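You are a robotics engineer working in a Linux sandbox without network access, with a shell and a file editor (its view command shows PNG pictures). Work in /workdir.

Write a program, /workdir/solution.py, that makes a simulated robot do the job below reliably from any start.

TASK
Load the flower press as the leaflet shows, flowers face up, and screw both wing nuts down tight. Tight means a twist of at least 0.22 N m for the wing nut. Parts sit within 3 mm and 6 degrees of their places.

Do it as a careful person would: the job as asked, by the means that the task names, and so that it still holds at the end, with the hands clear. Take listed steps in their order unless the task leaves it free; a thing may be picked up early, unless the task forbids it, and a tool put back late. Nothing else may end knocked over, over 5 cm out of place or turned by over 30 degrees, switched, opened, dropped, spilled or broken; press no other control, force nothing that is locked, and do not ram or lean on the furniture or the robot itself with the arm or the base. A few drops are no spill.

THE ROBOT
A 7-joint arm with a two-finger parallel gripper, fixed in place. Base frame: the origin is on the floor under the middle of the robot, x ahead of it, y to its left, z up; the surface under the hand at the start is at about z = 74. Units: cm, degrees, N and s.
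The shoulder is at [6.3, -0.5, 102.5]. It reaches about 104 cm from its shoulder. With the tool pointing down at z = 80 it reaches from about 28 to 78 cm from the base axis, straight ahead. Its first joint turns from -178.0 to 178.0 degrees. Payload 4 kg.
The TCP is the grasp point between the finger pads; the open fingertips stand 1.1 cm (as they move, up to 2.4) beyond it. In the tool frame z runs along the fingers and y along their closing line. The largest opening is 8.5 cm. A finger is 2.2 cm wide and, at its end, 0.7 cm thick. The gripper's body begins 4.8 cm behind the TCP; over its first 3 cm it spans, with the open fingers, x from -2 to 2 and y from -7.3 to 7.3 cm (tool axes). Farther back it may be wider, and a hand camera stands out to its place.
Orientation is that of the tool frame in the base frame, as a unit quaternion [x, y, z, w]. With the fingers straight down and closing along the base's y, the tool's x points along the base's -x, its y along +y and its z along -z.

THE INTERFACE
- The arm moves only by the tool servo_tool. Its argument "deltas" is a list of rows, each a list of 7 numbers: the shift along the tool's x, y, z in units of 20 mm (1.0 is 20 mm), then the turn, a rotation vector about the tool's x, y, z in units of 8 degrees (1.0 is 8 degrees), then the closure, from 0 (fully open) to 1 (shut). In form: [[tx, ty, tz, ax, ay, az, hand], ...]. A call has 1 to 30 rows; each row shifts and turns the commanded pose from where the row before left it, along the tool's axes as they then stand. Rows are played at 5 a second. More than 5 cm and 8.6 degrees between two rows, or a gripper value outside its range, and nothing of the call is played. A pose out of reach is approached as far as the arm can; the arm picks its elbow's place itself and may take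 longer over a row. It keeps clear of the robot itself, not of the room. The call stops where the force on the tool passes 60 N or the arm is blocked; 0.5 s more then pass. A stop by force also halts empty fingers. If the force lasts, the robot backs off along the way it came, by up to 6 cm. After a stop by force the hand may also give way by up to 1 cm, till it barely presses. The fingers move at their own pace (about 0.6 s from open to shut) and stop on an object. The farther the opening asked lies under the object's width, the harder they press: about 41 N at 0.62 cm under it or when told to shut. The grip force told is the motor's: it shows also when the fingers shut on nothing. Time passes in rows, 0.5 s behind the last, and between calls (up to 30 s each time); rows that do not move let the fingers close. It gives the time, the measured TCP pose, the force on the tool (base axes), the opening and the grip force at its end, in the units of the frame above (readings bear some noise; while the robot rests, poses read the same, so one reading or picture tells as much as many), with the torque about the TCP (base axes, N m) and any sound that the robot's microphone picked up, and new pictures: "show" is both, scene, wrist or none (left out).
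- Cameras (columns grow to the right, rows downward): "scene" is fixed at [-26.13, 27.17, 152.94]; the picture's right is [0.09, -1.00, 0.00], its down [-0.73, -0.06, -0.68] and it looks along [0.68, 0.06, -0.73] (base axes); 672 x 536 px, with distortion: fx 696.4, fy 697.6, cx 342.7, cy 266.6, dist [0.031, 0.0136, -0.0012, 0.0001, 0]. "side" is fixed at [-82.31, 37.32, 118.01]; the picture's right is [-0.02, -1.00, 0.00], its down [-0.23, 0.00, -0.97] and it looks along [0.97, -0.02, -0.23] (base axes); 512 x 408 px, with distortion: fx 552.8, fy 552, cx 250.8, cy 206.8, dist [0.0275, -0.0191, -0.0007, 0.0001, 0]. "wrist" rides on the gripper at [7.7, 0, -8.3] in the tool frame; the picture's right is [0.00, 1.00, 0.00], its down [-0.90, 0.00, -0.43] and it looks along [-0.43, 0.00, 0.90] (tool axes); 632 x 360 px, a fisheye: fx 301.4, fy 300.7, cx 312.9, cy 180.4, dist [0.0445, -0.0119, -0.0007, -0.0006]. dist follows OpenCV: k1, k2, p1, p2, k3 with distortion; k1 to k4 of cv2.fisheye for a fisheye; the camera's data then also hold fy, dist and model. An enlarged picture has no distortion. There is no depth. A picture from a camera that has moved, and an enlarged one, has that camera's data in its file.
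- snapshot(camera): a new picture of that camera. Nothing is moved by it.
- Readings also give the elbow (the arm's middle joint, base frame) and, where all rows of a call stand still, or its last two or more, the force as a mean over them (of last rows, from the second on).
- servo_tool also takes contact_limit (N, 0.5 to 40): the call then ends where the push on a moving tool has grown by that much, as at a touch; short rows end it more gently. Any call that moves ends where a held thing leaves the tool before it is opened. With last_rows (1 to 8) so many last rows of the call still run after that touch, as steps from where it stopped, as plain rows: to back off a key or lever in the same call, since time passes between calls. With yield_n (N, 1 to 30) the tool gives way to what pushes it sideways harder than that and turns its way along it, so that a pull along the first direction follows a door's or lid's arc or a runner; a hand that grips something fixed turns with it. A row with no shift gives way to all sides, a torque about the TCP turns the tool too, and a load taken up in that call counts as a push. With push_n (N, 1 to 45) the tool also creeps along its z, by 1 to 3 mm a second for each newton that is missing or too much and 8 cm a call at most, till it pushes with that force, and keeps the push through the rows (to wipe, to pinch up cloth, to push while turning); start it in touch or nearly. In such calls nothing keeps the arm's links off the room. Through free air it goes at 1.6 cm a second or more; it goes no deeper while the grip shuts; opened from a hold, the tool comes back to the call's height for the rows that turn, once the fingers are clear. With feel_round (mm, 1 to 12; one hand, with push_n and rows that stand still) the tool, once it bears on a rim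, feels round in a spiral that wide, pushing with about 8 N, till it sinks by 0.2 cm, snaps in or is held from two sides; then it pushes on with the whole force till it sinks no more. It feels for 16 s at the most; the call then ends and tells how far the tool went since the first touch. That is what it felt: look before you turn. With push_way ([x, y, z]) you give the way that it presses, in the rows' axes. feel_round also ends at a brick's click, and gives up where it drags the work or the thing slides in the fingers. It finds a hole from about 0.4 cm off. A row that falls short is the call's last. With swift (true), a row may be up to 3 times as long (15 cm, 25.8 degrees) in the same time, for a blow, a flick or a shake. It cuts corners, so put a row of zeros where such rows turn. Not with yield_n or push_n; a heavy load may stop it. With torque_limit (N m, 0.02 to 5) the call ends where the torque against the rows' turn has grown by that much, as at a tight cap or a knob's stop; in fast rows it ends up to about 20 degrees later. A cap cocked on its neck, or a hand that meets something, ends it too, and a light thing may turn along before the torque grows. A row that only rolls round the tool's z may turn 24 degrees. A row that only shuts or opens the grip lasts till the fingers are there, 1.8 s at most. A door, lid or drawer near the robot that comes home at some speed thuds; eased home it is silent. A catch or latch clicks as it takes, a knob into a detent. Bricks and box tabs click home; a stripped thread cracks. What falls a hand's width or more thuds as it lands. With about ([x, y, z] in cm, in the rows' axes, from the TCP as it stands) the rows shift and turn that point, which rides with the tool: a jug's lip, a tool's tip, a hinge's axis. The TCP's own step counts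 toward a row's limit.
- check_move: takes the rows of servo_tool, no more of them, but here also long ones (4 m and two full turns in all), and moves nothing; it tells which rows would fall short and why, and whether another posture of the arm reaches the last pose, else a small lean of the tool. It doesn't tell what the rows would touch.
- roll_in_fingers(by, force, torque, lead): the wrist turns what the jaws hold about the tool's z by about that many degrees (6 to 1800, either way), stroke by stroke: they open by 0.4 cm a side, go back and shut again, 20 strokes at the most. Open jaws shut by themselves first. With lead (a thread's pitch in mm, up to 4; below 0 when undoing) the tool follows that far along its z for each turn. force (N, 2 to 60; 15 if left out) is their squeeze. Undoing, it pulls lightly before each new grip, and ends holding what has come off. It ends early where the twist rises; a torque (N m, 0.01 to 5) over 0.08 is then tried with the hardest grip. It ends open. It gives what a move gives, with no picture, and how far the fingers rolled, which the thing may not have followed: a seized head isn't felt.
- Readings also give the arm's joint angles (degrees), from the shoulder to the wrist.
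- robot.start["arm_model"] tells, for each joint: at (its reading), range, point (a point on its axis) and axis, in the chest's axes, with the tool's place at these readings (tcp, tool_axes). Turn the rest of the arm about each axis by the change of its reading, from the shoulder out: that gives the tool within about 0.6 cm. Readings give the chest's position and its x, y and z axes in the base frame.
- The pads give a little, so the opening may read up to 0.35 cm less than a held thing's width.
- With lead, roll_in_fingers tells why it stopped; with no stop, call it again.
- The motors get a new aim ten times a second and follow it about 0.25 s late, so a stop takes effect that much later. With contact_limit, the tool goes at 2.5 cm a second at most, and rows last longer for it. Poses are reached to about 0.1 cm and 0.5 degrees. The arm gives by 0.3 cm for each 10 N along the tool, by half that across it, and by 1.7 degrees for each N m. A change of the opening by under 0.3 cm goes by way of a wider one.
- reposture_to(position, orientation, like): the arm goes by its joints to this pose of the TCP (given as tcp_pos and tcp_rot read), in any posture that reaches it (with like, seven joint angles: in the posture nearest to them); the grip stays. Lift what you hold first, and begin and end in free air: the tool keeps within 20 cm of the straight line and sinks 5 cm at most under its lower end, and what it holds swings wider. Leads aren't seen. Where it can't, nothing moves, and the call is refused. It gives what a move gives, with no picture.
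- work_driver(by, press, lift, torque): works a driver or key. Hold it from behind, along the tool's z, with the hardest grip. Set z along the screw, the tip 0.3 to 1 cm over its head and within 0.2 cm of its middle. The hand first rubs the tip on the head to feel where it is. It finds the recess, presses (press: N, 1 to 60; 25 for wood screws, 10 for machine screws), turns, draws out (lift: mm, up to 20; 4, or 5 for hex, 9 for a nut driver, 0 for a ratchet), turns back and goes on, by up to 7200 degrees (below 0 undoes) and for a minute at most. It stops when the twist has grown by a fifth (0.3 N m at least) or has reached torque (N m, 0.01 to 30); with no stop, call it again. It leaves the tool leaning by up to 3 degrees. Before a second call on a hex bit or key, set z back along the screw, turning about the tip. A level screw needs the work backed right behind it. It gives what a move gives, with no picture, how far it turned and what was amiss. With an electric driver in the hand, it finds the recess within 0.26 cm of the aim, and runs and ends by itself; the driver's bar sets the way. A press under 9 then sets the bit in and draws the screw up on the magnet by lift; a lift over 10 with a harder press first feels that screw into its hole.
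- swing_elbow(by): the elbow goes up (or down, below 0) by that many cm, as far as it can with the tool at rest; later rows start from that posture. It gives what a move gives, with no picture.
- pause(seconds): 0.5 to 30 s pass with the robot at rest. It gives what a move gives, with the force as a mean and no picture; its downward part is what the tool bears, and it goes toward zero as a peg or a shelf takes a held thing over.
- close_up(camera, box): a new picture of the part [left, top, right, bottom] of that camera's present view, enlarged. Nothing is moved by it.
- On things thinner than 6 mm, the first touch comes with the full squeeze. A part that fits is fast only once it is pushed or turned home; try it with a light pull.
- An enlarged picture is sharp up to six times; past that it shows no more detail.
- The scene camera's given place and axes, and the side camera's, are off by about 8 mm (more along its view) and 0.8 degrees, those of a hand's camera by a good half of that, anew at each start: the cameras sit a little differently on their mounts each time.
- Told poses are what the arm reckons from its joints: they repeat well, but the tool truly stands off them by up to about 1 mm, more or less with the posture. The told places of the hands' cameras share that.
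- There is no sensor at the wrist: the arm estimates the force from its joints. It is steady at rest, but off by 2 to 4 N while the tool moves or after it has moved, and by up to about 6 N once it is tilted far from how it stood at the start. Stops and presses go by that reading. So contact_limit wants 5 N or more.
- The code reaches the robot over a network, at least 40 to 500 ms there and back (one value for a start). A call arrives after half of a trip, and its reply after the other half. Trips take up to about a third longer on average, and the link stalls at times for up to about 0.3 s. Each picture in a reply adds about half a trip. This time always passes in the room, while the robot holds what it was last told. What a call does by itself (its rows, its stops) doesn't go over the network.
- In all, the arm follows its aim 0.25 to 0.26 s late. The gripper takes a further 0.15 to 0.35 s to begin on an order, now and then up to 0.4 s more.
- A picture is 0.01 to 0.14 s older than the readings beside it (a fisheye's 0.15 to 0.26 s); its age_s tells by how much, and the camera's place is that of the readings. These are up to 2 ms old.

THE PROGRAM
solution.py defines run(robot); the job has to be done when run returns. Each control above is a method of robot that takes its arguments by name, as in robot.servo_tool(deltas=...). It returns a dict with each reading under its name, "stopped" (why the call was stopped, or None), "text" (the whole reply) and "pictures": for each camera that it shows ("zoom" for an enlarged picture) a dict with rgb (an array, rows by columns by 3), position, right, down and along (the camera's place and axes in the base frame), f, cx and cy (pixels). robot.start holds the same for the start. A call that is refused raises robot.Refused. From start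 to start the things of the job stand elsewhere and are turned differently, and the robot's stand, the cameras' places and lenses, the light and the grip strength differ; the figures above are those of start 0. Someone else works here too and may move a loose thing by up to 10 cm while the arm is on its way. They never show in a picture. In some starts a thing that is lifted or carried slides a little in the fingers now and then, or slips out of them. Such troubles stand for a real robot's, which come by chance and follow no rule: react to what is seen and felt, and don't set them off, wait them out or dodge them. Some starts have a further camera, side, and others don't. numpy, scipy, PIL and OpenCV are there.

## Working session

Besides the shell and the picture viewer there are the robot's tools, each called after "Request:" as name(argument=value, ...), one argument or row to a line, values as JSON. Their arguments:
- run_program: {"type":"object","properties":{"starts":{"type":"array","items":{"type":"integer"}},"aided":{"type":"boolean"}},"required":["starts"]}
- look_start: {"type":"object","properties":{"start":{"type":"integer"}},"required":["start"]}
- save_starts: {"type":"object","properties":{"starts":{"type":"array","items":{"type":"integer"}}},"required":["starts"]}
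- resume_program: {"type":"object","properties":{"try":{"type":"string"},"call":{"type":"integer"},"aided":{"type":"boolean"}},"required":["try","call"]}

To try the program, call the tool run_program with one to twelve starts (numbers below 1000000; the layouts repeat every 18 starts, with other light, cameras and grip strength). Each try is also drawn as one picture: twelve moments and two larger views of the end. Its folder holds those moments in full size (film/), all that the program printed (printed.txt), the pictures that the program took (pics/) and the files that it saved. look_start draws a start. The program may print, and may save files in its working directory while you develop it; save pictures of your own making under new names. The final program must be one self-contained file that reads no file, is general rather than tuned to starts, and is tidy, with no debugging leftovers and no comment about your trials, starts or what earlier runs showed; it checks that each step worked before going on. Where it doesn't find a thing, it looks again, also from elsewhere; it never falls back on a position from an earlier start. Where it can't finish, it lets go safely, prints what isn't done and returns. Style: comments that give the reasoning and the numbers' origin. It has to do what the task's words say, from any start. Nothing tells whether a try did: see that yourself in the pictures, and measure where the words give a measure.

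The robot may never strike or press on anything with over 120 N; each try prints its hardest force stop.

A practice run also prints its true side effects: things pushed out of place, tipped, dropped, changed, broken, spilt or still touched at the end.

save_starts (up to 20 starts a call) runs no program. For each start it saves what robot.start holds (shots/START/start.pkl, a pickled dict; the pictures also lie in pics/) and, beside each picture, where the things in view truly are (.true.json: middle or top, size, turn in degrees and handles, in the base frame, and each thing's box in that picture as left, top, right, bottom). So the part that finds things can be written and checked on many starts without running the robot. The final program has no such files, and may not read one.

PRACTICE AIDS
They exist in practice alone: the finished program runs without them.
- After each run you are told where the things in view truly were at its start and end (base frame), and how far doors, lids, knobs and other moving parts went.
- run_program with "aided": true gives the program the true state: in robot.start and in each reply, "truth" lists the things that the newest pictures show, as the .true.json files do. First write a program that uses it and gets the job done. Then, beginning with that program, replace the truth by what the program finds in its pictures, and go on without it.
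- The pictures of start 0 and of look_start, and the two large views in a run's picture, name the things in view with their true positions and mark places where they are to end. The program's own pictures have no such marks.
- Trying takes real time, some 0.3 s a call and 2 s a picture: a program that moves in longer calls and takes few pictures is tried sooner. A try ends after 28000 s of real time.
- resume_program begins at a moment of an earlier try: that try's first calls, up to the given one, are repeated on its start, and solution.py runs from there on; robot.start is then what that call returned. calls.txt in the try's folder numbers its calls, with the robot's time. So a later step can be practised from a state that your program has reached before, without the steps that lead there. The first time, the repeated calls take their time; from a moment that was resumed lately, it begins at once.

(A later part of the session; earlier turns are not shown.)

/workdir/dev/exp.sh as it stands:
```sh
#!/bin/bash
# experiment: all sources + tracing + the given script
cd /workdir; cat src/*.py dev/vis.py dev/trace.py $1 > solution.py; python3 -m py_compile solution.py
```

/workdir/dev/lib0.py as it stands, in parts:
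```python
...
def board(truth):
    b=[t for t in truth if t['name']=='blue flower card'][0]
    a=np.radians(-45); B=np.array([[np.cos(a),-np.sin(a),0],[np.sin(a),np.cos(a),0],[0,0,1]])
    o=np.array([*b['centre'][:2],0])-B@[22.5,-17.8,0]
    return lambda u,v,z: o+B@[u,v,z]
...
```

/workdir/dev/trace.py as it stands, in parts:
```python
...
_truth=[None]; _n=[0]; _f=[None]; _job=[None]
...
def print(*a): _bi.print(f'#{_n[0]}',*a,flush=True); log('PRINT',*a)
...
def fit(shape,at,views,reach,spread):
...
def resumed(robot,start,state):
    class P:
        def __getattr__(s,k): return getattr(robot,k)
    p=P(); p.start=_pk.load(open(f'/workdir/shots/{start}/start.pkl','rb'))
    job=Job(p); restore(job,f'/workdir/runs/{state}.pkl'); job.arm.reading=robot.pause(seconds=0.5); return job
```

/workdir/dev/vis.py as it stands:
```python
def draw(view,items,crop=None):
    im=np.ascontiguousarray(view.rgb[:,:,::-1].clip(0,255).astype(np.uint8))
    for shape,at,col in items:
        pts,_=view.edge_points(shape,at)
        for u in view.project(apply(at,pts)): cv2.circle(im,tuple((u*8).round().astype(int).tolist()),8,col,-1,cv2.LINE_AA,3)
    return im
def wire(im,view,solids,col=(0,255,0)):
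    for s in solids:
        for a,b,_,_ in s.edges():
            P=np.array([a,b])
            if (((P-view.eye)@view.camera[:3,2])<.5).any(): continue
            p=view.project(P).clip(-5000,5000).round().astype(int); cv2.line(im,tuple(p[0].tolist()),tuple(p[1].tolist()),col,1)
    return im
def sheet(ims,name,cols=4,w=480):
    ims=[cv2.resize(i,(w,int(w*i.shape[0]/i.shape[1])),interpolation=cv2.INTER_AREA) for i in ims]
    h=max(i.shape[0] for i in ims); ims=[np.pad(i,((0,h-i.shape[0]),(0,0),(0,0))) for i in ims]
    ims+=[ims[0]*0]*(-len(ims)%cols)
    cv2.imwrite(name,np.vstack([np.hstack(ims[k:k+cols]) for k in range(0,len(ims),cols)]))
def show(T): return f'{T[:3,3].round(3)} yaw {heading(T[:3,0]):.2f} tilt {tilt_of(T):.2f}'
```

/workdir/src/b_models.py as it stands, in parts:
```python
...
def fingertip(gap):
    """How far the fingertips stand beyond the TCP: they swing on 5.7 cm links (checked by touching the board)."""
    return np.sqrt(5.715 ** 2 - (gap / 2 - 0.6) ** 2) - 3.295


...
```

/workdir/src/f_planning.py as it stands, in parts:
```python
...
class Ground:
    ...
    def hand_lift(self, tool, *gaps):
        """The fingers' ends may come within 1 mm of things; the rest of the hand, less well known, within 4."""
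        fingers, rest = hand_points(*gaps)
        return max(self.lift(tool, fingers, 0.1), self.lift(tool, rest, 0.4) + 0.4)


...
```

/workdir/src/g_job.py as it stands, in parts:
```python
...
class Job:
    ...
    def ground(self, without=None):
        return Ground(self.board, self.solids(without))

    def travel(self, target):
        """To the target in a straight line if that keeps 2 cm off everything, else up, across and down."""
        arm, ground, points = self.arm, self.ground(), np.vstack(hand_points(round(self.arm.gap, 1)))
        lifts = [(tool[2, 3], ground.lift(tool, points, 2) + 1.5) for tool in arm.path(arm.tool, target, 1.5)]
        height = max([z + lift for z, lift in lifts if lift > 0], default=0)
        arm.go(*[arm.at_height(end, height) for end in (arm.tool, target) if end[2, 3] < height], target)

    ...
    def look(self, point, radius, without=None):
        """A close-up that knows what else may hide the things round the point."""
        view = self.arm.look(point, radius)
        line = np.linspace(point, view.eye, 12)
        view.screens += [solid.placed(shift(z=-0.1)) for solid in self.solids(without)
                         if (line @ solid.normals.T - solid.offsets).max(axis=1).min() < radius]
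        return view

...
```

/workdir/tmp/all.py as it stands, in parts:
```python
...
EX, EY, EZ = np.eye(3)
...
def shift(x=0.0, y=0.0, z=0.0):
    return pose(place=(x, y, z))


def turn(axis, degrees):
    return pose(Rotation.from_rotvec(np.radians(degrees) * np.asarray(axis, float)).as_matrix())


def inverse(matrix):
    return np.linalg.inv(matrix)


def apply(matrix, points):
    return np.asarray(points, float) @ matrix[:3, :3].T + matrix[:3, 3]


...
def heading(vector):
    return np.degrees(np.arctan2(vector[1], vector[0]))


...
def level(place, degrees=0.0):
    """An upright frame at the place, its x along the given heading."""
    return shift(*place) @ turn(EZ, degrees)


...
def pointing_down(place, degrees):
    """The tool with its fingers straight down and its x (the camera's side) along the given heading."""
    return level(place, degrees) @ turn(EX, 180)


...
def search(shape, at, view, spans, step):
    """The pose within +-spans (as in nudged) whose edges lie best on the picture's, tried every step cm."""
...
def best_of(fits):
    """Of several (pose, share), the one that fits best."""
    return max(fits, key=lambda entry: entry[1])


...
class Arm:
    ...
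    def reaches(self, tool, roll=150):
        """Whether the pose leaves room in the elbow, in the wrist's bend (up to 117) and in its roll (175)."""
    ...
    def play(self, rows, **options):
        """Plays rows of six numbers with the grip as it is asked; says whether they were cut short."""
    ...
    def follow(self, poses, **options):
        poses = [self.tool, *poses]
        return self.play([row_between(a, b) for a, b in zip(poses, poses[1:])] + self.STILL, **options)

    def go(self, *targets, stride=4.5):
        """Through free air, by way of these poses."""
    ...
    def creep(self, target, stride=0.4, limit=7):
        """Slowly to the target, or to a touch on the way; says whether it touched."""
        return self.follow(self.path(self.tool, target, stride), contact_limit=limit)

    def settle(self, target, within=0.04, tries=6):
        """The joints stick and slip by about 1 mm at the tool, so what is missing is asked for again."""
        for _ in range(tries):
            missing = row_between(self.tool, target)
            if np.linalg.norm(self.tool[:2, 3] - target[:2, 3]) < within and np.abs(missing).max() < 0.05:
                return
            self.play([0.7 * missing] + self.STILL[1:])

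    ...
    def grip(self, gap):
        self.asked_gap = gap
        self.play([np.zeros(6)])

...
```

```bash
cd /workdir; cat > dev/c.sh <<'EOF'
#!/bin/bash
# c.sh run from to [width]: very compact trace
awk -v a="#$2 " -v b="#$3 " 'index($0,a){f=1} f{print} index($0,b){exit}' /workdir/runs/$1/trace.txt | grep -v "look r\|FIT.*best_pose\|^>>" | sed -e 's/  */ /g; s/\[ /[/g; s/ \]/]/g; s/\[.mean force.*//; s/ T\[[^]]*\]//; s/ j\[[^]]*\]//; s/ t[0-9.]* / /; s/; the commanded.*//; s/.push_way.: \[[^]]*\]//' | sed -E 's/([0-9]\.[0-9][0-9])[0-9]+/\1/g' | cut -c1-${4:-150}
EOF
chmod +x dev/c.sh; dev/c.sh 025_start7 382 393; echo; dev/c.sh 025_start7 461 471;echo; dev/c.sh 025_start8 363 372; echo;  dev/c.sh 025_start9 468 479
```

```text
 #383 _play n=5 p[51.32, 34.74, 84.19] F[0.5, 0.9, -1.0] gap 8.51 0.0 
FOUND washer [2.9 -9.5 1.] tilt 0 [360, 372]
FOUND washer [-4.4 -5.6 0.1] tilt 0 [360, 372]
TRUE wing nut [10.6 -5.3 1.] tilt 0
TRUE wing nut [15.4 -22.8 -0.2] tilt 0
FOUND wing nut [10.8 -5.4 0.9] tilt 0 [360, 372]
FOUND wing nut [15.6 -23. -0.3] tilt 0 [360, 372]
GRASP washer w 1.91 open 3.01 tool [-4.44 -5.60 2.35] yaw 90.19 tilt 180.00 roll -4 in hand [0. 0. 2.30] yaw 45.00 tilt 180.00 next 0.0
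 #385 _play n=1 p[51.32, 34.74, 84.2] F[1.3, 0.7, -0.6] gap 2.97 0.1 
 #386 _play n=17 p[46.31, 34.74, 80.48] F[1.8, -0.7, -0.8] gap 2.97 0.0 
FIT 188 take washer share 0.93 at [-4.39 -5.72 0.01] yaw 45.19 tilt 0.10 moved [-0.04 -0.11 -0.03] [-0.1 0.1 0.]
FIT 189 take washer share 0.93 at [-4.39 -5.72 0.01] yaw 45.19 tilt 0.10 moved [0.02 0.02 0.03] [-0. 0.1 0.]
 #388 _play n=11 {'contact_limit': 7} p[46.31, 34.74, 77.77] F[0.9, 0.3, 0.5] gap 2.97 0.0 
 #389 _play n=3 p[46.31, 34.74, 77.77] F[1.0, 0.2, 0.3] gap 2.97 0.0 
 #390 _play n=3 p[46.28, 34.69, 77.77] F[1.1, -0.7, 0.6] gap 2.97 0.0 
 #391 _play n=5 {'push_n': 14, } p[46.34, 34.67, 77.52] F[-1.5, -2.5, 15.3] gap 3.07 1.5 
 #392 _play n=1 p[46.59, 34.62, 77.77] F[-0.6, -4.8, 18.2] gap 1.65 3.9 
 #393 _play n=5 p[46.25, 34.65, 77.93] F[0.5, 0.0, -0.7] gap 1.45 0.1 stopped in row 4: the held thing left the tool

 #461 _play n=22 p[57.22, 29.16, 84.09] F[1.6, 0.0, -1.4] gap 8.51 0.0 
 #463 _play n=7 p[52.21, 24.16, 84.09] F[1.1, -0.1, -1.5] gap 8.51 0.0 
FOUND wing nut [15.6 -23. -0.3] tilt 0 [428, 440]
FOUND wing nut [10.7 -5.4 0.9] tilt 0 [428, 440]
GRASP washer w 1.91 open 3.01 tool [-13.72 -7.52 2.32] yaw 45.19 tilt 180.00 roll 51 in hand [-0. 0. 2.30] yaw -0.00 tilt 180.00 next 0.0
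 #465 _play n=1 p[52.21, 24.16, 84.08] F[1.9, 0.6, -1.8] gap 3.04 0.1 
 #466 _play n=10 p[38.45, 40.09, 80.49] F[1.5, 0.3, -0.5] gap 3.04 0.1 
FIT 238 take washer share 1.00 at [-13.69 -7.52 0.05] yaw 45.19 tilt 0.05 moved [0.01 -0.01 0.04] [0.1 0. 0.]
FIT 239 take washer share 1.00 at [-13.69 -7.52 0.05] yaw 45.19 tilt 0.06 moved [-0.05 -0.01 -0.09] [0.1 0. 0.]
 #468 _play n=11 {'contact_limit': 7} p[38.47, 40.01, 77.85] F[0.7, 0.6, -0.4] gap 3.04 0.0 
 #469 _play n=5 {'push_n': 14, } p[38.48, 40.09, 77.52] F[-1.3, -2.1, 13.7] gap 3.14 3.2 
 #470 _play n=1 p[38.55, 39.97, 77.69] F[-1.5, -3.7, 17.0] gap 1.72 6.4 
 #471 _play n=5 p[38.46, 40.0, 78.2] F[2.5, 0.5, -1.0] gap 1.45 0.1 stopped in row 4: the held thing left the tool

 #363 _play n=8 p[34.72, 35.27, 84.15] F[-0.6, -1.1, 0.9] gap 8.53 0.0 
 #365 _play n=5 p[39.67, 30.39, 84.18] F[-0.9, -0.2, -0.5] gap 8.53 0.2 
FOUND washer [2.8 -9.5 1.] tilt 0 [350, 362]
FOUND washer [-3.3 -8.1 0.1] tilt 0 [350, 362]
TRUE wing nut [11.4 -7.3 1.] tilt 0
TRUE wing nut [12. -1.2 1.] tilt 0
FOUND wing nut [11.5 -7.2 0.9] tilt 0 [350, 362]
FOUND wing nut [12. -1. 1.] tilt 0 [350, 362]
GRASP washer w 1.91 open 3.01 tool [-3.31 -8.10 2.30] yaw 104.99 tilt 180.00 roll -15 in hand [0. 0. 2.30] yaw 60.00 tilt 180.00 next 0.0
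 #367 _play n=1 p[39.67, 30.4, 84.18] F[-1.0, 0.1, -0.8] gap 2.96 0.1 
 #368 _play n=5 p[38.19, 32.38, 80.48] F[0.6, -0.3, 2.0] gap 2.96 0.0 
FIT 170 take washer share 1.00 at [-3.33 -8.09 0.02] yaw 44.99 tilt 0.13 moved [-0. 0.02 0.02] [-0.1 0.1 0.]
FIT 171 take washer share 1.00 at [-3.33 -8.09 0.02] yaw 44.99 tilt 0.13 moved [-0. 0.02 0.02] [-0.1 0.1 0.]
 #370 _play n=11 {'contact_limit': 7} p[38.23, 32.41, 77.8] F[-0.9, -0.1, 0.3] gap 2.96 0.0 
 #371 _play n=5 {'push_n': 14, } p[38.27, 32.41, 77.56] F[-2.5, -1.2, 12.9] gap 2.99 0.7 
 #372 _play n=1 p[38.3, 32.57, 77.8] F[-1.6, -1.5, 18.4] gap 1.27 3.1 

 #468 _play n=1 p[41.31, 39.97, 84.08] F[-0.6, 0.0, -1.3] gap 3.07 0.1 
 #469 _play n=8 p[36.38, 40.03, 80.44] F[0.2, -0.1, 0.5] gap 3.07 0.1 
FIT 198 take washer share 1.00 at [0.01 -13.96 0.01] yaw 44.92 tilt 0.04 moved [-0.01 -0.07 -0.01] [0. -0. -0.]
FIT 199 take washer share 1.00 at [0.01 -13.96 0.01] yaw 44.92 tilt 0.04 moved [-0.01 -0.00 -0.01] [0. -0. -0.]
 #471 _play n=11 {'contact_limit': 7} p[36.33, 39.94, 77.79] F[-1.4, 0.8, 0.7] gap 3.07 0.1 
 #472 _play n=3 p[36.38, 40.04, 77.7] F[-1.4, 1.2, 0.3] gap 3.07 0.1 
 #473 _play n=3 p[36.33, 39.94, 77.72] F[-1.6, 1.8, 0.0] gap 3.07 0.0 
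 #474 _play n=3 p[36.34, 39.93, 77.71] F[-1.3, 1.1, -0.1] gap 3.07 0.0 
 #475 _play n=3 p[36.38, 40.0, 77.71] F[-0.7, 1.6, -0.7] gap 3.07 0.1 
 #476 _play n=5 {'push_n': 14, } p[36.57, 40.1, 77.34] F[0.3, 1.4, 9.8] gap 4.61 1.3 
 #477 _play n=1 p[36.37, 40.19, 77.79] F[-4.1, -3.5, 19.9] gap 1.36 4.4 
!! take: the fingers did not close on the washer
!! fit_next: the fingers did not close on the washer
!! try_again: the fingers did not close on the washer
PRINT Trying again: the fingers did not close on the washer.
 #478 _play n=1 p[36.42, 40.26, 77.78] F[-1.3, -0.1, 0.4] gap 2.49 0.0 
 #479 _play n=11 p[36.36, 40.06, 89.04] F[-0.1, -0.9, 0.8] gap 2.52 0.1 
```

```bash
cd /workdir; ls runs/025_start7/*.pkl | tr '\n' ' '; cat > tmp/x2.py <<'EOF'
def _run(robot):
    job=resumed(robot,7,'025_start7/state_384'); arm=job.arm
    part=min([p for p in job.loose if p.name=='washer'],key=lambda p:p.at[2,3])
    arm.grip(3.0)
    def trial(push,squeeze,spare,inside,more,way=45):
        arm.grip(1.91+spare)
        tool=pointing_down(part.at[:3,3],heading(job.board[:3,0])+90)@shift(0,0,-fingertip(1.91))
        job.travel(tool@shift(z=-3))
        view=arm.look(part.middle,2.8)
        at,share=best_of(fit(part.shape,at,[view],.2,[1,1,.05,1,1,0]) for at in (part.at,search(part.shape,part.at,view,[1.8,1.8,0,0,0,0],.06)))
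        tool=shift(*(at[:3,3]-part.at[:3,3])*(1,1,0))@tool; part.at=shift(*(at[:3,3]-part.at[:3,3])*(1,1,0))@part.at
        arm.creep(shift(z=.3)@tool); arm.settle(shift(z=.25)@tool)
        arm.play([np.zeros(6)]*5,push_n=push); z0=arm.tool[2,3]; g0=arm.gap
        if inside:
            arm.asked_gap=1.91-squeeze; arm.play([np.zeros(6)]*6,push_n=push)
        else: arm.grip(1.91-squeeze)
        r=arm.reading; s=f"p{push} sq{squeeze} sp{spare} in{inside} m{more} sh{share:.2f} g0 {g0}: dz {arm.tool[2,3]-z0:.2f} F {r['contact_force'][2]} gap {r['finger_gap']} {r['grip_force']}"
        arm.follow([shift(z=z)@arm.tool for z in np.arange(.3,2.2,.3)]); r=arm.reading; s+=f" | up {arm.tool[2,3]-z0:.1f} gap {r['finger_gap']} {r['grip_force']}"
        if more and arm.gripping: arm.grip(1.91-more); r=arm.reading; s+=f" | more {r['finger_gap']} {r['grip_force']}"
        print(s,'OK' if arm.gripping else '')
        if arm.gripping: arm.creep(shift(z=.1)@tool)
        arm.grip(3.0); arm.go(shift(z=2)@arm.tool)
    for k in range(3):
      for a in ((8,.2,.6,0,.6),(14,.2,.6,0,0),(14,.25,.4,0,.6),(14,.2,1.1,0,0),(14,.25,.6,1,0),(14,.45,.6,1,0),(22,.25,.5,0,.6)):
        try: trial(*a)
        except Setback as e: print(a,e)
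EOF
dev/exp.sh tmp/x2.py
```

```text
runs/025_start7/state_107.pkl runs/025_start7/state_129.pkl runs/025_start7/state_155.pkl runs/025_start7/state_175.pkl runs/025_start7/state_195.pkl runs/025_start7/state_215.pkl runs/025_start7/state_252.pkl runs/025_start7/state_277.pkl runs/025_start7/state_316.pkl runs/025_start7/state_339.pkl runs/025_start7/state_384.pkl runs/025_start7/state_417.pkl runs/025_start7/state_46.pkl runs/025_start7/state_464.pkl runs/025_start7/state_495.pkl runs/025_start7/state_529.pkl runs/025_start7/state_578.pkl runs/025_start7/state_613.pkl runs/025_start7/state_644.pkl runs/025_start7/state_65.pkl runs/025_start7/state_88.pkl 
```

Request:
resume_program(
  try="025_start7",
  call=384,
  aided=true,
)

```text
start 7: the program ran to its end; ended at 855 s after 106 calls; force stops 1, the hardest at 65 N; side effects: none; picture: runs/026_start7/film.png
truly, at the start (base frame, cm): felt pad middle [24.9, 39.0, 76.2], turned -45.0 degrees; yellow flower card middle [62.4, 12.9, 76.1], turned -45.0 degrees; felt pad middle [30.5, 44.7, 76.2], turned -45.0 degrees; blue flower card middle [56.7, 7.2, 76.1], turned -45.0 degrees; felt pad middle [36.2, 50.3, 76.2], turned -45.0 degrees; pink flower card middle [68.0, 18.5, 76.1], turned -45.0 degrees; felt pad middle [41.9, 56.0, 76.2], turned -45.0 degrees; press lid middle [73.7, 24.2, 76.5], turned -45.0 degrees; rubber buffer middle [43.6, 36.3, 75.6], turned -9.0 degrees; washer middle [44.7, 31.0, 76.2], turned 135.0 degrees; rubber buffer middle [46.7, 15.8, 75.6], turned -81.0 degrees; washer middle [48.6, 27.0, 76.2], turned 135.0 degrees; wing nut middle [57.1, 24.3, 76.1], turned -115.0 degrees; wing nut middle [48.1, 8.5, 74.9], turned 149.0 degrees; press base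 middle [53.4, 35.7, 78.5], turned -45.0 degrees; press board middle [56.9, 39.2, 75.1], turned -45.0 degrees
truly, at the end (base frame, cm): felt pad middle [54.2, 36.2, 78.8], turned -45.0 degrees; yellow flower card middle [54.1, 36.3, 77.1], turned -45.0 degrees; felt pad middle [54.1, 36.2, 78.1], turned -45.0 degrees; blue flower card middle [54.1, 36.3, 77.8], turned -45.0 degrees; felt pad middle [54.1, 36.3, 76.8], turned -45.0 degrees; pink flower card middle [54.1, 36.2, 78.5], turned -45.0 degrees; felt pad middle [54.1, 36.3, 77.5], turned -45.0 degrees; press lid middle [54.2, 36.2, 79.5], turned -45.0 degrees; rubber buffer middle [50.0, 40.4, 80.4], turned -36.0 degrees; washer middle [38.9, 40.7, 75.3], turned -178.0 degrees; rubber buffer middle [58.3, 32.0, 80.4], turned -87.0 degrees; washer middle [49.3, 27.5, 76.2], turned 135.0 degrees; wing nut middle [57.7, 24.8, 76.1], turned -115.0 degrees; wing nut middle [48.1, 8.5, 74.9], turned 149.0 degrees; press base middle [54.1, 36.2, 78.5], turned -45.0 degrees; press board middle [57.6, 39.7, 75.1], turned -45.0 degrees
#9 p8 sq0.2 sp0.6 in0 m0.6 sh0.88 g0 2.48: dz 0.16 F 9.7 gap 1.75 0.7 | up 1.7 gap 1.68 0.1 
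#19 p14 sq0.2 sp0.6 in0 m0 sh0.04 g0 2.51: dz 0.02 F 14.4 gap 1.49 0.1 | up 0.0 gap 1.72 0.0 
#29 p14 sq0.25 sp0.4 in0 m0.6 sh0.13 g0 2.38: dz 0.04 F 11.9 gap 1.65 0.1 | up 1.4 gap 1.58 0.0 
#44 p14 sq0.2 sp1.1 in0 m0 sh0.13 g0 3.07: dz 0.10 F 15.9 gap 1.82 4.4 | up 0.1 gap 2.01 0.3 
#59 p14 sq0.25 sp0.6 in1 m0 sh0.15 g0 2.48: dz 0.01 F 14.9 gap 1.72 1.6 | up 1.2 gap 1.68 0.1 
#74 p14 sq0.45 sp0.6 in1 m0 sh0.17 g0 2.67: dz 0.13 F 2.6 gap 1.45 0.1 | up 2.1 gap 1.39 0.2 
#78 (22, 0.25, 0.5, 0, 0.6) the arm stopped short (None)
#80 (8, 0.2, 0.6, 0, 0.6) the arm stopped short (stopped in row 3: the held thing left the tool; the commanded pose is now the measured one)
#82 (14, 0.2, 0.6, 0, 0) the arm stopped short (None)
#84 (14, 0.25, 0.4, 0, 0.6) the arm stopped short (stopped in row 3: the held thing left the tool; the commanded pose is now the measured one)
#86 (14, 0.2, 1.1, 0, 0) the arm stopped short (None)
#88 (14, 0.25, 0.6, 1, 0) the arm stopped short (stopped in row 3: the held thing left the tool; the commanded pose is now the measured one)
#90 (14, 0.45, 0.6, 1, 0) the arm stopped short (None)
#92 (22, 0.25, 0.5, 0, 0.6) the arm stopped short (stopped in row 3: the held thing left the tool; the commanded pose is now the measured one)
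#94 (8, 0.2, 0.6, 0, 0.6) the arm stopped short (None)
#96 (14, 0.2, 0.6, 0, 0) the arm stopped short (stopped in row 3: the held thing left the tool; the commanded pose is now the measured one)
#98 (14, 0.25, 0.4, 0, 0.6) the arm stopped short (None)
#100 (14, 0.2, 1.1, 0, 0) the arm stopped short (None)
#102 (14, 0.25, 0.6, 1, 0) the arm stopped short (stopped in row 3: the held thing left the tool; the commanded pose is now the measured one)
#104 (14, 0.45, 0.6, 1, 0) the arm stopped short (None)
#106 (22, 0.25, 0.5, 0, 0.6) the arm stopped short (stopped in row 3: the held thing left the tool; the commanded pose is now the measured one)
#106 end cpu 6
```

```bash
cd /workdir; cat > tmp/pinch_head.py <<'EOF'
def _run(robot):
    job=resumed(robot,7,'025_start7/state_384'); arm=job.arm
    part=min([p for p in job.loose if p.name=='washer'],key=lambda p:p.at[2,3]); z=part.at[2,3]-.04; job.loose.remove(part); ground=job.ground()
    def locate(gap):
        for again in (0,1):
            if again:
                job.travel(pointing_down((*part.at[:2,3],job.board[2,3]+22),heading(job.board[:3,0])+90)); arm.look(apply(arm.tool,(0,0,22)),30)
                t=min([t for t in _truth[0] if t['name']=='washer'],key=lambda t:t['centre'][2])
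                if t['tilt'] or t['centre'][2]>75.4: raise RuntimeError(str(t))
                part.at=level((*t['centre'][:2],z))
            tools=[pointing_down((*part.at[:2,3],z+fingertip(1.91)),heading(job.board[:3,0])+w) for w in (90,60,120,30,150,0,180)]
            tool=[t for t in tools if ground.hand_lift(shift(z=.3)@t,1.91,3.4)<0][0]
            arm.grip(gap); job.travel(tool@shift(z=-3)); view=arm.look(part.middle,2.8)
            at,share=best_of(fit(part.shape,at,[view],.2,[1,1,.05,1,1,0]) for at in (part.at,search(part.shape,part.at,view,[1,1,0,0,0,0],.06)))
            if share>.8:
                d=(at[:3,3]-part.at[:3,3])*(1,1,0); part.at=shift(*d)@part.at; return shift(*d)@tool,again
        raise RuntimeError('lost')
    def finish(s,tool,z0,more=0):
        r=arm.reading; s+=f": dz {arm.tool[2,3]-z0:.2f} F {r['contact_force'][2]} gap {r['finger_gap']} {r['grip_force']}"
        if arm.tool[2,3]-z0>.12 or arm.gap<1.7: arm.grip(2.6); arm.follow([shift(z=z)@arm.tool for z in np.arange(.3,2.2,.3)]); print(s,'rode up'); return
        arm.follow([shift(z=z)@arm.tool for z in np.arange(.3,2.2,.3)]); r=arm.reading; s+=f" | up {arm.tool[2,3]-z0:.1f} gap {r['finger_gap']} {r['grip_force']}"
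        if more and arm.gripping: arm.grip(1.91-more); r=arm.reading; s+=f" | more {r['finger_gap']} {r['grip_force']}"
        print(s,'OK' if arm.gripping else '')
        if arm.gripping: arm.creep(shift(z=.1)@tool)
        arm.grip(3.0); arm.go(shift(z=2)@arm.tool)
EOF
(cat tmp/pinch_head.py; cat <<'EOF'
    def trial(push,squeeze,spare,inside,more):
        tool,again=locate(1.91+spare)
        arm.creep(shift(z=.3)@tool); arm.settle(shift(z=.25)@tool)
        arm.play([np.zeros(6)]*5,push_n=push); z0=arm.tool[2,3]; g0=arm.gap; off=(inverse(tool)@arm.tool)[:3,3].round(2)
        if inside:
            arm.asked_gap=1.91-squeeze; arm.play([np.zeros(6)]*6,push_n=push)
        else: arm.grip(1.91-squeeze)
        finish(f"{'R ' if again else ''}p{push} sq{squeeze} sp{spare} in{inside} off {off} g0 {g0}",tool,z0,more)
    for k in range(3):
      for a in ((14,.2,.6,0,0),(14,.25,.4,0,.6),(20,.2,.4,0,0),(14,.25,.6,1,0),(22,.25,.5,0,.6),(30,.25,.4,0,.6)):
        try: trial(*a)
        except Setback as e: print(a,e); return
EOF
) > tmp/x2.py; dev/exp.sh tmp/x2.py
```

```text
(no output)
```

Request:
resume_program(
  try="025_start7",
  call=384,
  aided=true,
)

```text
start 7: the program crashed; ended at 743 s after 33 calls; force stops 0; side effects: none; picture: runs/027_start7/film.png
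truly, at the start (base frame, cm): felt pad middle [24.9, 39.0, 76.2], turned -45.0 degrees; yellow flower card middle [62.4, 12.9, 76.1], turned -45.0 degrees; felt pad middle [30.5, 44.7, 76.2], turned -45.0 degrees; blue flower card middle [56.7, 7.2, 76.1], turned -45.0 degrees; felt pad middle [36.2, 50.3, 76.2], turned -45.0 degrees; pink flower card middle [68.0, 18.5, 76.1], turned -45.0 degrees; felt pad middle [41.9, 56.0, 76.2], turned -45.0 degrees; press lid middle [73.7, 24.2, 76.5], turned -45.0 degrees; rubber buffer middle [43.6, 36.3, 75.6], turned -9.0 degrees; washer middle [44.7, 31.0, 76.2], turned 135.0 degrees; rubber buffer middle [46.7, 15.8, 75.6], turned -81.0 degrees; washer middle [48.6, 27.0, 76.2], turned 135.0 degrees; wing nut middle [57.1, 24.3, 76.1], turned -115.0 degrees; wing nut middle [48.1, 8.5, 74.9], turned 149.0 degrees; press base middle [53.4, 35.7, 78.5], turned -45.0 degrees; press board middle [56.9, 39.2, 75.1], turned -45.0 degrees
truly, at the end (base frame, cm): felt pad middle [53.4, 35.7, 78.8], turned -44.0 degrees; yellow flower card middle [53.3, 35.6, 77.1], turned -45.0 degrees; felt pad middle [53.4, 35.6, 78.1], turned -44.0 degrees; blue flower card middle [53.4, 35.7, 77.8], turned -45.0 degrees; felt pad middle [53.3, 35.6, 76.8], turned -45.0 degrees; pink flower card middle [53.4, 35.7, 78.5], turned -44.0 degrees; felt pad middle [53.4, 35.7, 77.5], turned -45.0 degrees; press lid middle [53.5, 35.7, 79.5], turned -45.0 degrees; rubber buffer middle [49.2, 39.9, 80.4], turned -32.0 degrees; washer middle [38.4, 40.3, 75.3], turned -178.0 degrees; rubber buffer middle [57.6, 31.5, 80.4], turned -82.0 degrees; washer middle [48.7, 27.0, 76.2], turned 135.0 degrees; wing nut middle [57.1, 24.3, 76.1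], turned -115.0 degrees; wing nut middle [48.1, 8.5, 74.9], turned 149.0 degrees; press base middle [53.4, 35.7, 78.5], turned -45.0 degrees; press board middle [56.9, 39.2, 75.1], turned -45.0 degrees
#14 p14 sq0.2 sp0.6 in0 off [ 0.05 -0.04 -0.04] g0 2.51: dz 0.16 F 16.5 gap 1.75 2.7 rode up
#28 p14 sq0.25 sp0.4 in0 off [-0.03  0.   -0.06] g0 2.41: dz 0.03 F 14.3 gap 1.68 0.0 rode up
#33 end cpu 2
Traceback (most recent call last):
  File "solution.py", line 1930, in run
    try: _run(_trace(robot))
         ~~~~^^^^^^^^^^^^^^^
  File "solution.py", line 1973, in _run
    try: trial(*a)
         ~~~~~^^^^
  File "solution.py", line 1964, in trial
    tool,again=locate(1.91+spare)
               ~~~~~~^^^^^^^^^^^^
  File "solution.py", line 1946, in locate
    if t['tilt'] or t['centre'][2]>75.4: raise RuntimeError(str(t))
                                         ^^^^^^^^^^^^^^^^^^^^^^^^^^
RuntimeError: {'name': 'washer', 'centre': [38.4, 40.3, 75.3], 'size': [1.9, 1.9, 0.2], 'yaw': -178.0, 'tilt': 180, 'foot_top_z': [75.2, 75.4]}
```

```bash
cd /workdir; for r in 019_start3 019_start11 019_start13 025_start7 025_start8 025_start9 025_start12; do awk '/^GRASP washer/{f=1} f&&/>> thread_on/{print prev; f=0} /gap/{prev=$0}' runs/$r/trace.txt | sed -e 's/.*gap/gap/; s/ j.*//' | tr '\n' ';'; echo; done
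sed -i "s/if t\['tilt'\] or/if t['tilt'] not in (0,180) or/" tmp/pinch_head.py tmp/x2.py; sed -i 's/if arm.tool\[2,3\]-z0>.12 or arm.gap<1.7: .*//' tmp/pinch_head.py tmp/x2.py; dev/exp.sh tmp/x2.py
```

```text
gap 1.83 10.0;gap 1.76 5.9;
gap 1.89 19.2;gap 1.89 23.0;
gap 1.76 10.4;gap 1.76 10.4;
gap 1.85 8.6;
gap 1.85 17.9;
gap 1.88 16.3;gap 1.88 16.4;gap 1.77 11.5;
gap 1.87 12.8;gap 1.87 13.1;gap 2.59 1.5;
```

Request:
resume_program(
  try="025_start7",
  call=384,
  aided=true,
)

```text
start 7: the program ran to its end; ended at 994 s after 210 calls; force stops 0; side effects: none; picture: runs/028_start7/film.png
truly, at the start (base frame, cm): felt pad middle [24.9, 39.0, 76.2], turned -45.0 degrees; yellow flower card middle [62.4, 12.9, 76.1], turned -45.0 degrees; felt pad middle [30.5, 44.7, 76.2], turned -45.0 degrees; blue flower card middle [56.7, 7.2, 76.1], turned -45.0 degrees; felt pad middle [36.2, 50.3, 76.2], turned -45.0 degrees; pink flower card middle [68.0, 18.5, 76.1], turned -45.0 degrees; felt pad middle [41.9, 56.0, 76.2], turned -45.0 degrees; press lid middle [73.7, 24.2, 76.5], turned -45.0 degrees; rubber buffer middle [43.6, 36.3, 75.6], turned -9.0 degrees; washer middle [44.7, 31.0, 76.2], turned 135.0 degrees; rubber buffer middle [46.7, 15.8, 75.6], turned -81.0 degrees; washer middle [48.6, 27.0, 76.2], turned 135.0 degrees; wing nut middle [57.1, 24.3, 76.1], turned -115.0 degrees; wing nut middle [48.1, 8.5, 74.9], turned 149.0 degrees; press base middle [53.4, 35.7, 78.5], turned -45.0 degrees; press board middle [56.9, 39.2, 75.1], turned -45.0 degrees
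truly, at the end (base frame, cm): felt pad middle [53.4, 35.7, 78.8], turned -44.0 degrees; yellow flower card middle [53.4, 35.7, 77.1], turned -45.0 degrees; felt pad middle [53.4, 35.7, 78.1], turned -44.0 degrees; blue flower card middle [53.4, 35.7, 77.8], turned -45.0 degrees; felt pad middle [53.3, 35.7, 76.8], turned -45.0 degrees; pink flower card middle [53.4, 35.7, 78.5], turned -44.0 degrees; felt pad middle [53.4, 35.7, 77.5], turned -45.0 degrees; press lid middle [53.5, 35.7, 79.5], turned -45.0 degrees; rubber buffer middle [49.2, 39.9, 80.4], turned -32.0 degrees; washer middle [39.5, 38.9, 75.3], turned -172.0 degrees; rubber buffer middle [57.6, 31.6, 80.4], turned -82.0 degrees; washer middle [48.7, 27.0, 76.2], turned 135.0 degrees; wing nut middle [57.2, 24.3, 76.1], turned -115.0 degrees; wing nut middle [48.1, 8.5, 74.9], turned 149.0 degrees; press base middle [53.4, 35.7, 78.5], turned -45.0 degrees; press board middle [56.9, 39.3, 75.1], turned -45.0 degrees
#12 p14 sq0.2 sp0.6 in0 off [ 0.05  0.06 -0.04] g0 2.51: dz -0.08 F 14.2 gap 3.14 8.4 | up 0.2 gap 1.72 0.1 
#28 R p14 sq0.25 sp0.4 in0 off [-0.02  0.04 -0.04] g0 2.38: dz 0.20 F 17.6 gap 1.52 4.4 | up 0.2 gap 1.68 0.2 
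#37 p20 sq0.2 sp0.4 in0 off [ 0.15  0.03 -0.09] g0 2.61: dz 0.12 F 21.8 gap 1.82 1.8 | up 0.2 gap 1.65 0.0 
#47 p14 sq0.25 sp0.6 in1 off [ 0.    0.03 -0.04] g0 2.57: dz 0.19 F 14.7 gap 1.68 0.6 | up 0.2 gap 1.65 0.0 
#56 p22 sq0.25 sp0.5 in0 off [0.03 0.07 0.23] g0 4.16: dz 0.37 F 21.8 gap 1.82 2.9 | up 0.5 gap 1.65 0.3 
#66 p30 sq0.25 sp0.4 in0 off [ 0.13 -0.17  0.01] g0 2.61: dz 0.11 F 31.0 gap 1.91 6.6 | up 0.3 gap 1.58 0.0 
#75 p14 sq0.2 sp0.6 in0 off [ 0.06  0.01 -0.04] g0 2.61: dz 0.18 F 15.6 gap 1.75 0.6 | up 0.2 gap 1.68 0.1 
#84 p14 sq0.25 sp0.4 in0 off [ 0.02 -0.04 -0.04] g0 2.31: dz 0.06 F 15.6 gap 1.58 4.1 | up 0.2 gap 1.65 0.1 
#95 p20 sq0.2 sp0.4 in0 off [ 0.05  0.01 -0.04] g0 2.38: dz 0.19 F 21.3 gap 1.75 1.5 | up 0.2 gap 1.68 0.1 
#105 p14 sq0.25 sp0.6 in1 off [ 0.04 -0.04 -0.05] g0 2.51: dz 0.16 F 13.6 gap 1.68 3.1 | up 0.5 gap 1.91 0.1 
#120 p22 sq0.25 sp0.5 in0 off [ 0.04 -0.   -0.05] g0 2.51: dz 0.02 F 22.3 gap 1.82 6.2 | up 0.4 gap 1.91 0.1 
#131 p30 sq0.25 sp0.4 in0 off [ 0.01  0.01 -0.03] g0 2.51: dz 0.01 F 30.2 gap 1.85 4.5 | up 0.4 gap 3.14 0.1 
#143 p14 sq0.2 sp0.6 in0 off [ 0.06 -0.01 -0.01] g0 2.48: dz 0.20 F 16.6 gap 1.72 1.5 | up 1.3 gap 1.65 0.1 
#155 p14 sq0.25 sp0.4 in0 off [ 0.03 -0.01 -0.05] g0 2.38: dz 0.02 F 13.7 gap 1.85 4.4 | up 0.2 gap 1.65 0.0 
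#164 p20 sq0.2 sp0.4 in0 off [ 0.03 -0.03 -0.05] g0 2.41: dz 0.15 F 23.2 gap 1.65 4.5 | up 0.2 gap 1.72 0.0 
#178 p14 sq0.25 sp0.6 in1 off [ 0.04  0.02 -0.03] g0 2.57: dz 0.05 F 15.7 gap 1.72 3.1 | up 0.5 gap 1.95 0.0 
#193 p22 sq0.25 sp0.5 in0 off [ 0.06  0.08 -0.03] g0 2.51: dz 0.04 F 22.0 gap 1.82 3.0 | up 0.5 gap 3.17 0.1 
#208 p30 sq0.25 sp0.4 in0 off [0.1  0.03 0.03] g0 2.61: dz 0.08 F 31.7 gap 1.75 4.6 | up 0.4 gap 1.55 0.1 
#210 end cpu 7
```

```bash
cd /workdir; (cat tmp/pinch_head.py; cat <<'EOF'
    def trial(lean,back,squeeze,spare=.6):
        flat,again=locate(1.91+spare)
        corner=(-np.sign(lean)*1.1,0,fingertip(1.91+spare))
        tool=level(part.at[:3,3],heading(flat[:3,0]))@turn(EX,180)@turn(EY,lean)@shift(*-np.array(corner))
        if not arm.reaches(tool) or ground.hand_lift(shift(z=.3)@tool,1.91,2.6)>0: print(lean,'no room'); return
        job.travel(shift(z=2)@tool)
        arm.creep(shift(z=.3)@tool); arm.settle(shift(z=.25)@tool)
        arm.play([np.zeros(6)]*4,push_n=5,push_way=(-arm.tool[2,:3]).tolist()); f=arm.reading['contact_force'][2]; off=(arm.tool[:3,3]-tool[:3,3]).round(2); z0=arm.tool[2,3]
        if back is not None:
            arm.follow([shift(z=.5)@arm.tool]); arm.settle(shift(z=z0-tool[2,3]+back)@tool,tries=8)
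        z1=arm.tool[2,3]; f1=arm.reading['contact_force'][2]
        arm.grip(1.91-squeeze)
        finish(f"{'R ' if again else ''}lean{lean} back{back} sq{squeeze} off {off} F{f} z1 {z1-z0:.2f} F{f1}",shift(z=z0-tool[2,3])@tool,z1)
        arm.go(shift(z=2)@arm.tool)
    for k in range(2):
      for a in ((0,.05,.3),(0,.08,.6),(25,None,.35),(25,.05,.35),(45,None,.35),(45,.05,.35),(45,.05,.7),(-30,.05,.35)):
        try: trial(*a)
        except Setback as e: print(a,e); return
EOF
) > tmp/x2.py; dev/exp.sh tmp/x2.py
```

```text
(no output)
```

Request:
resume_program(
  try="025_start7",
  call=384,
  aided=true,
)

```text
start 7: the program ran to its end; ended at 1104 s after 262 calls; force stops 0; side effects: none; picture: runs/029_start7/film.png
truly, at the start (base frame, cm): felt pad middle [24.9, 39.0, 76.2], turned -45.0 degrees; yellow flower card middle [62.4, 12.9, 76.1], turned -45.0 degrees; felt pad middle [30.5, 44.7, 76.2], turned -45.0 degrees; blue flower card middle [56.7, 7.2, 76.1], turned -45.0 degrees; felt pad middle [36.2, 50.3, 76.2], turned -45.0 degrees; pink flower card middle [68.0, 18.5, 76.1], turned -45.0 degrees; felt pad middle [41.9, 56.0, 76.2], turned -45.0 degrees; press lid middle [73.7, 24.2, 76.5], turned -45.0 degrees; rubber buffer middle [43.6, 36.3, 75.6], turned -9.0 degrees; washer middle [44.7, 31.0, 76.2], turned 135.0 degrees; rubber buffer middle [46.7, 15.8, 75.6], turned -81.0 degrees; washer middle [48.6, 27.0, 76.2], turned 135.0 degrees; wing nut middle [57.1, 24.3, 76.1], turned -115.0 degrees; wing nut middle [48.1, 8.5, 74.9], turned 149.0 degrees; press base middle [53.4, 35.7, 78.5], turned -45.0 degrees; press board middle [56.9, 39.2, 75.1], turned -45.0 degrees
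truly, at the end (base frame, cm): felt pad middle [53.4, 35.7, 78.8], turned -44.0 degrees; yellow flower card middle [53.3, 35.6, 77.1], turned -45.0 degrees; felt pad middle [53.4, 35.6, 78.1], turned -44.0 degrees; blue flower card middle [53.4, 35.7, 77.8], turned -45.0 degrees; felt pad middle [53.3, 35.6, 76.8], turned -45.0 degrees; pink flower card middle [53.4, 35.7, 78.5], turned -44.0 degrees; felt pad middle [53.4, 35.7, 77.5], turned -45.0 degrees; press lid middle [53.5, 35.7, 79.5], turned -45.0 degrees; rubber buffer middle [49.2, 39.9, 80.4], turned -32.0 degrees; washer middle [39.3, 39.2, 75.3], turned -158.0 degrees; rubber buffer middle [57.6, 31.5, 80.4], turned -82.0 degrees; washer middle [48.7, 27.0, 76.2], turned 135.0 degrees; wing nut middle [57.1, 24.3, 76.1], turned -115.0 degrees; wing nut middle [48.1, 8.5, 74.9], turned 149.0 degrees; press base middle [53.4, 35.7, 78.5], turned -45.0 degrees; press board middle [56.9, 39.2, 75.1], turned -45.0 degrees
#14 lean0 back0.05 sq0.3 off [ 0.01 -0.01  0.03] F5.2 z1 0.11 F0.9: dz 0.11 F 1.9 gap 1.58 0.6 | up 2.1 gap 1.58 0.1 
#32 R lean0 back0.08 sq0.6 off [-0.    0.04  0.07] F7.1 z1 0.14 F0.0: dz 0.09 F 2.0 gap 1.29 0.1 | up 2.1 gap 1.29 0.0 
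#47 lean25 backNone sq0.35 off [-0.04  0.01  0.07] F6.5 z1 0.00 F6.5: dz 0.03 F 7.2 gap 1.88 6.6 | up 0.5 gap 1.52 0.0 
#63 lean25 back0.05 sq0.35 off [0.02 0.03 0.05] F5.3 z1 0.06 F-2.4: dz 0.16 F 0.3 gap 1.55 1.3 | up 2.1 gap 1.52 0.0 
#79 lean45 backNone sq0.35 off [0.03 0.03 0.05] F5.4 z1 0.00 F5.4: dz 0.02 F 3.8 gap 1.82 4.9 | up 1.8 gap 1.82 4.4 OK
#99 lean45 back0.05 sq0.35 off [-0.03 -0.03  0.03] F7.2 z1 0.08 F-1.8: dz 0.03 F -2.6 gap 1.75 4.0 | up 2.1 gap 1.75 4.0 OK
#118 lean45 back0.05 sq0.7 off [-0.01  0.03  0.07] F5.4 z1 0.11 F-2.2: dz 0.00 F -1.9 gap 1.72 11.4 | up 2.0 gap 1.72 10.9 OK
#132 lean-30 back0.05 sq0.35 off [-0.03  0.01  0.06] F6.4 z1 0.06 F-0.1: dz 0.03 F 0.7 gap 1.72 3.5 | up 2.1 gap 1.72 4.0 OK
#150 lean0 back0.05 sq0.3 off [-0.01  0.1   0.08] F4.8 z1 0.06 F0.8: dz 0.10 F 2.5 gap 1.65 1.3 | up 2.1 gap 1.58 0.0 
#163 lean0 back0.08 sq0.6 off [0.04 0.03 0.08] F5.3 z1 0.09 F-1.6: dz 0.11 F 2.9 gap 1.49 4.0 | up 0.4 gap 1.29 0.0 
#175 lean25 backNone sq0.35 off [-0.01  0.04  0.07] F6.4 z1 0.00 F6.4: dz 0.03 F 7.4 gap 1.75 4.9 | up 1.7 gap 1.75 3.7 OK
#194 lean25 back0.05 sq0.35 off [0.05 0.01 0.05] F5.3 z1 0.09 F-1.8: dz 0.03 F -1.3 gap 1.72 2.6 | up 2.1 gap 1.72 2.4 OK
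#207 lean45 backNone sq0.35 off [0.02 0.03 0.06] F5.8 z1 0.00 F5.8: dz 0.01 F 7.2 gap 1.75 4.1 | up 1.7 gap 1.75 3.6 OK
#224 lean45 back0.05 sq0.35 off [-0.03 -0.03  0.05] F6.5 z1 0.13 F-1.5: dz 0.02 F -0.2 gap 1.72 3.1 | up 2.1 gap 1.72 3.2 OK
#237 lean45 back0.05 sq0.7 off [0.01 0.05 0.06] F5.6 z1 0.10 F-0.3: dz 0.01 F -0.9 gap 1.72 10.5 | up 2.0 gap 1.72 11.0 OK
#258 lean-30 back0.05 sq0.35 off [-0.02  0.07  0.04] F5.5 z1 0.08 F-1.0: dz 0.01 F 1.4 gap 1.75 3.7 | up 2.1 gap 1.75 3.8 OK
#262 end cpu 10
```

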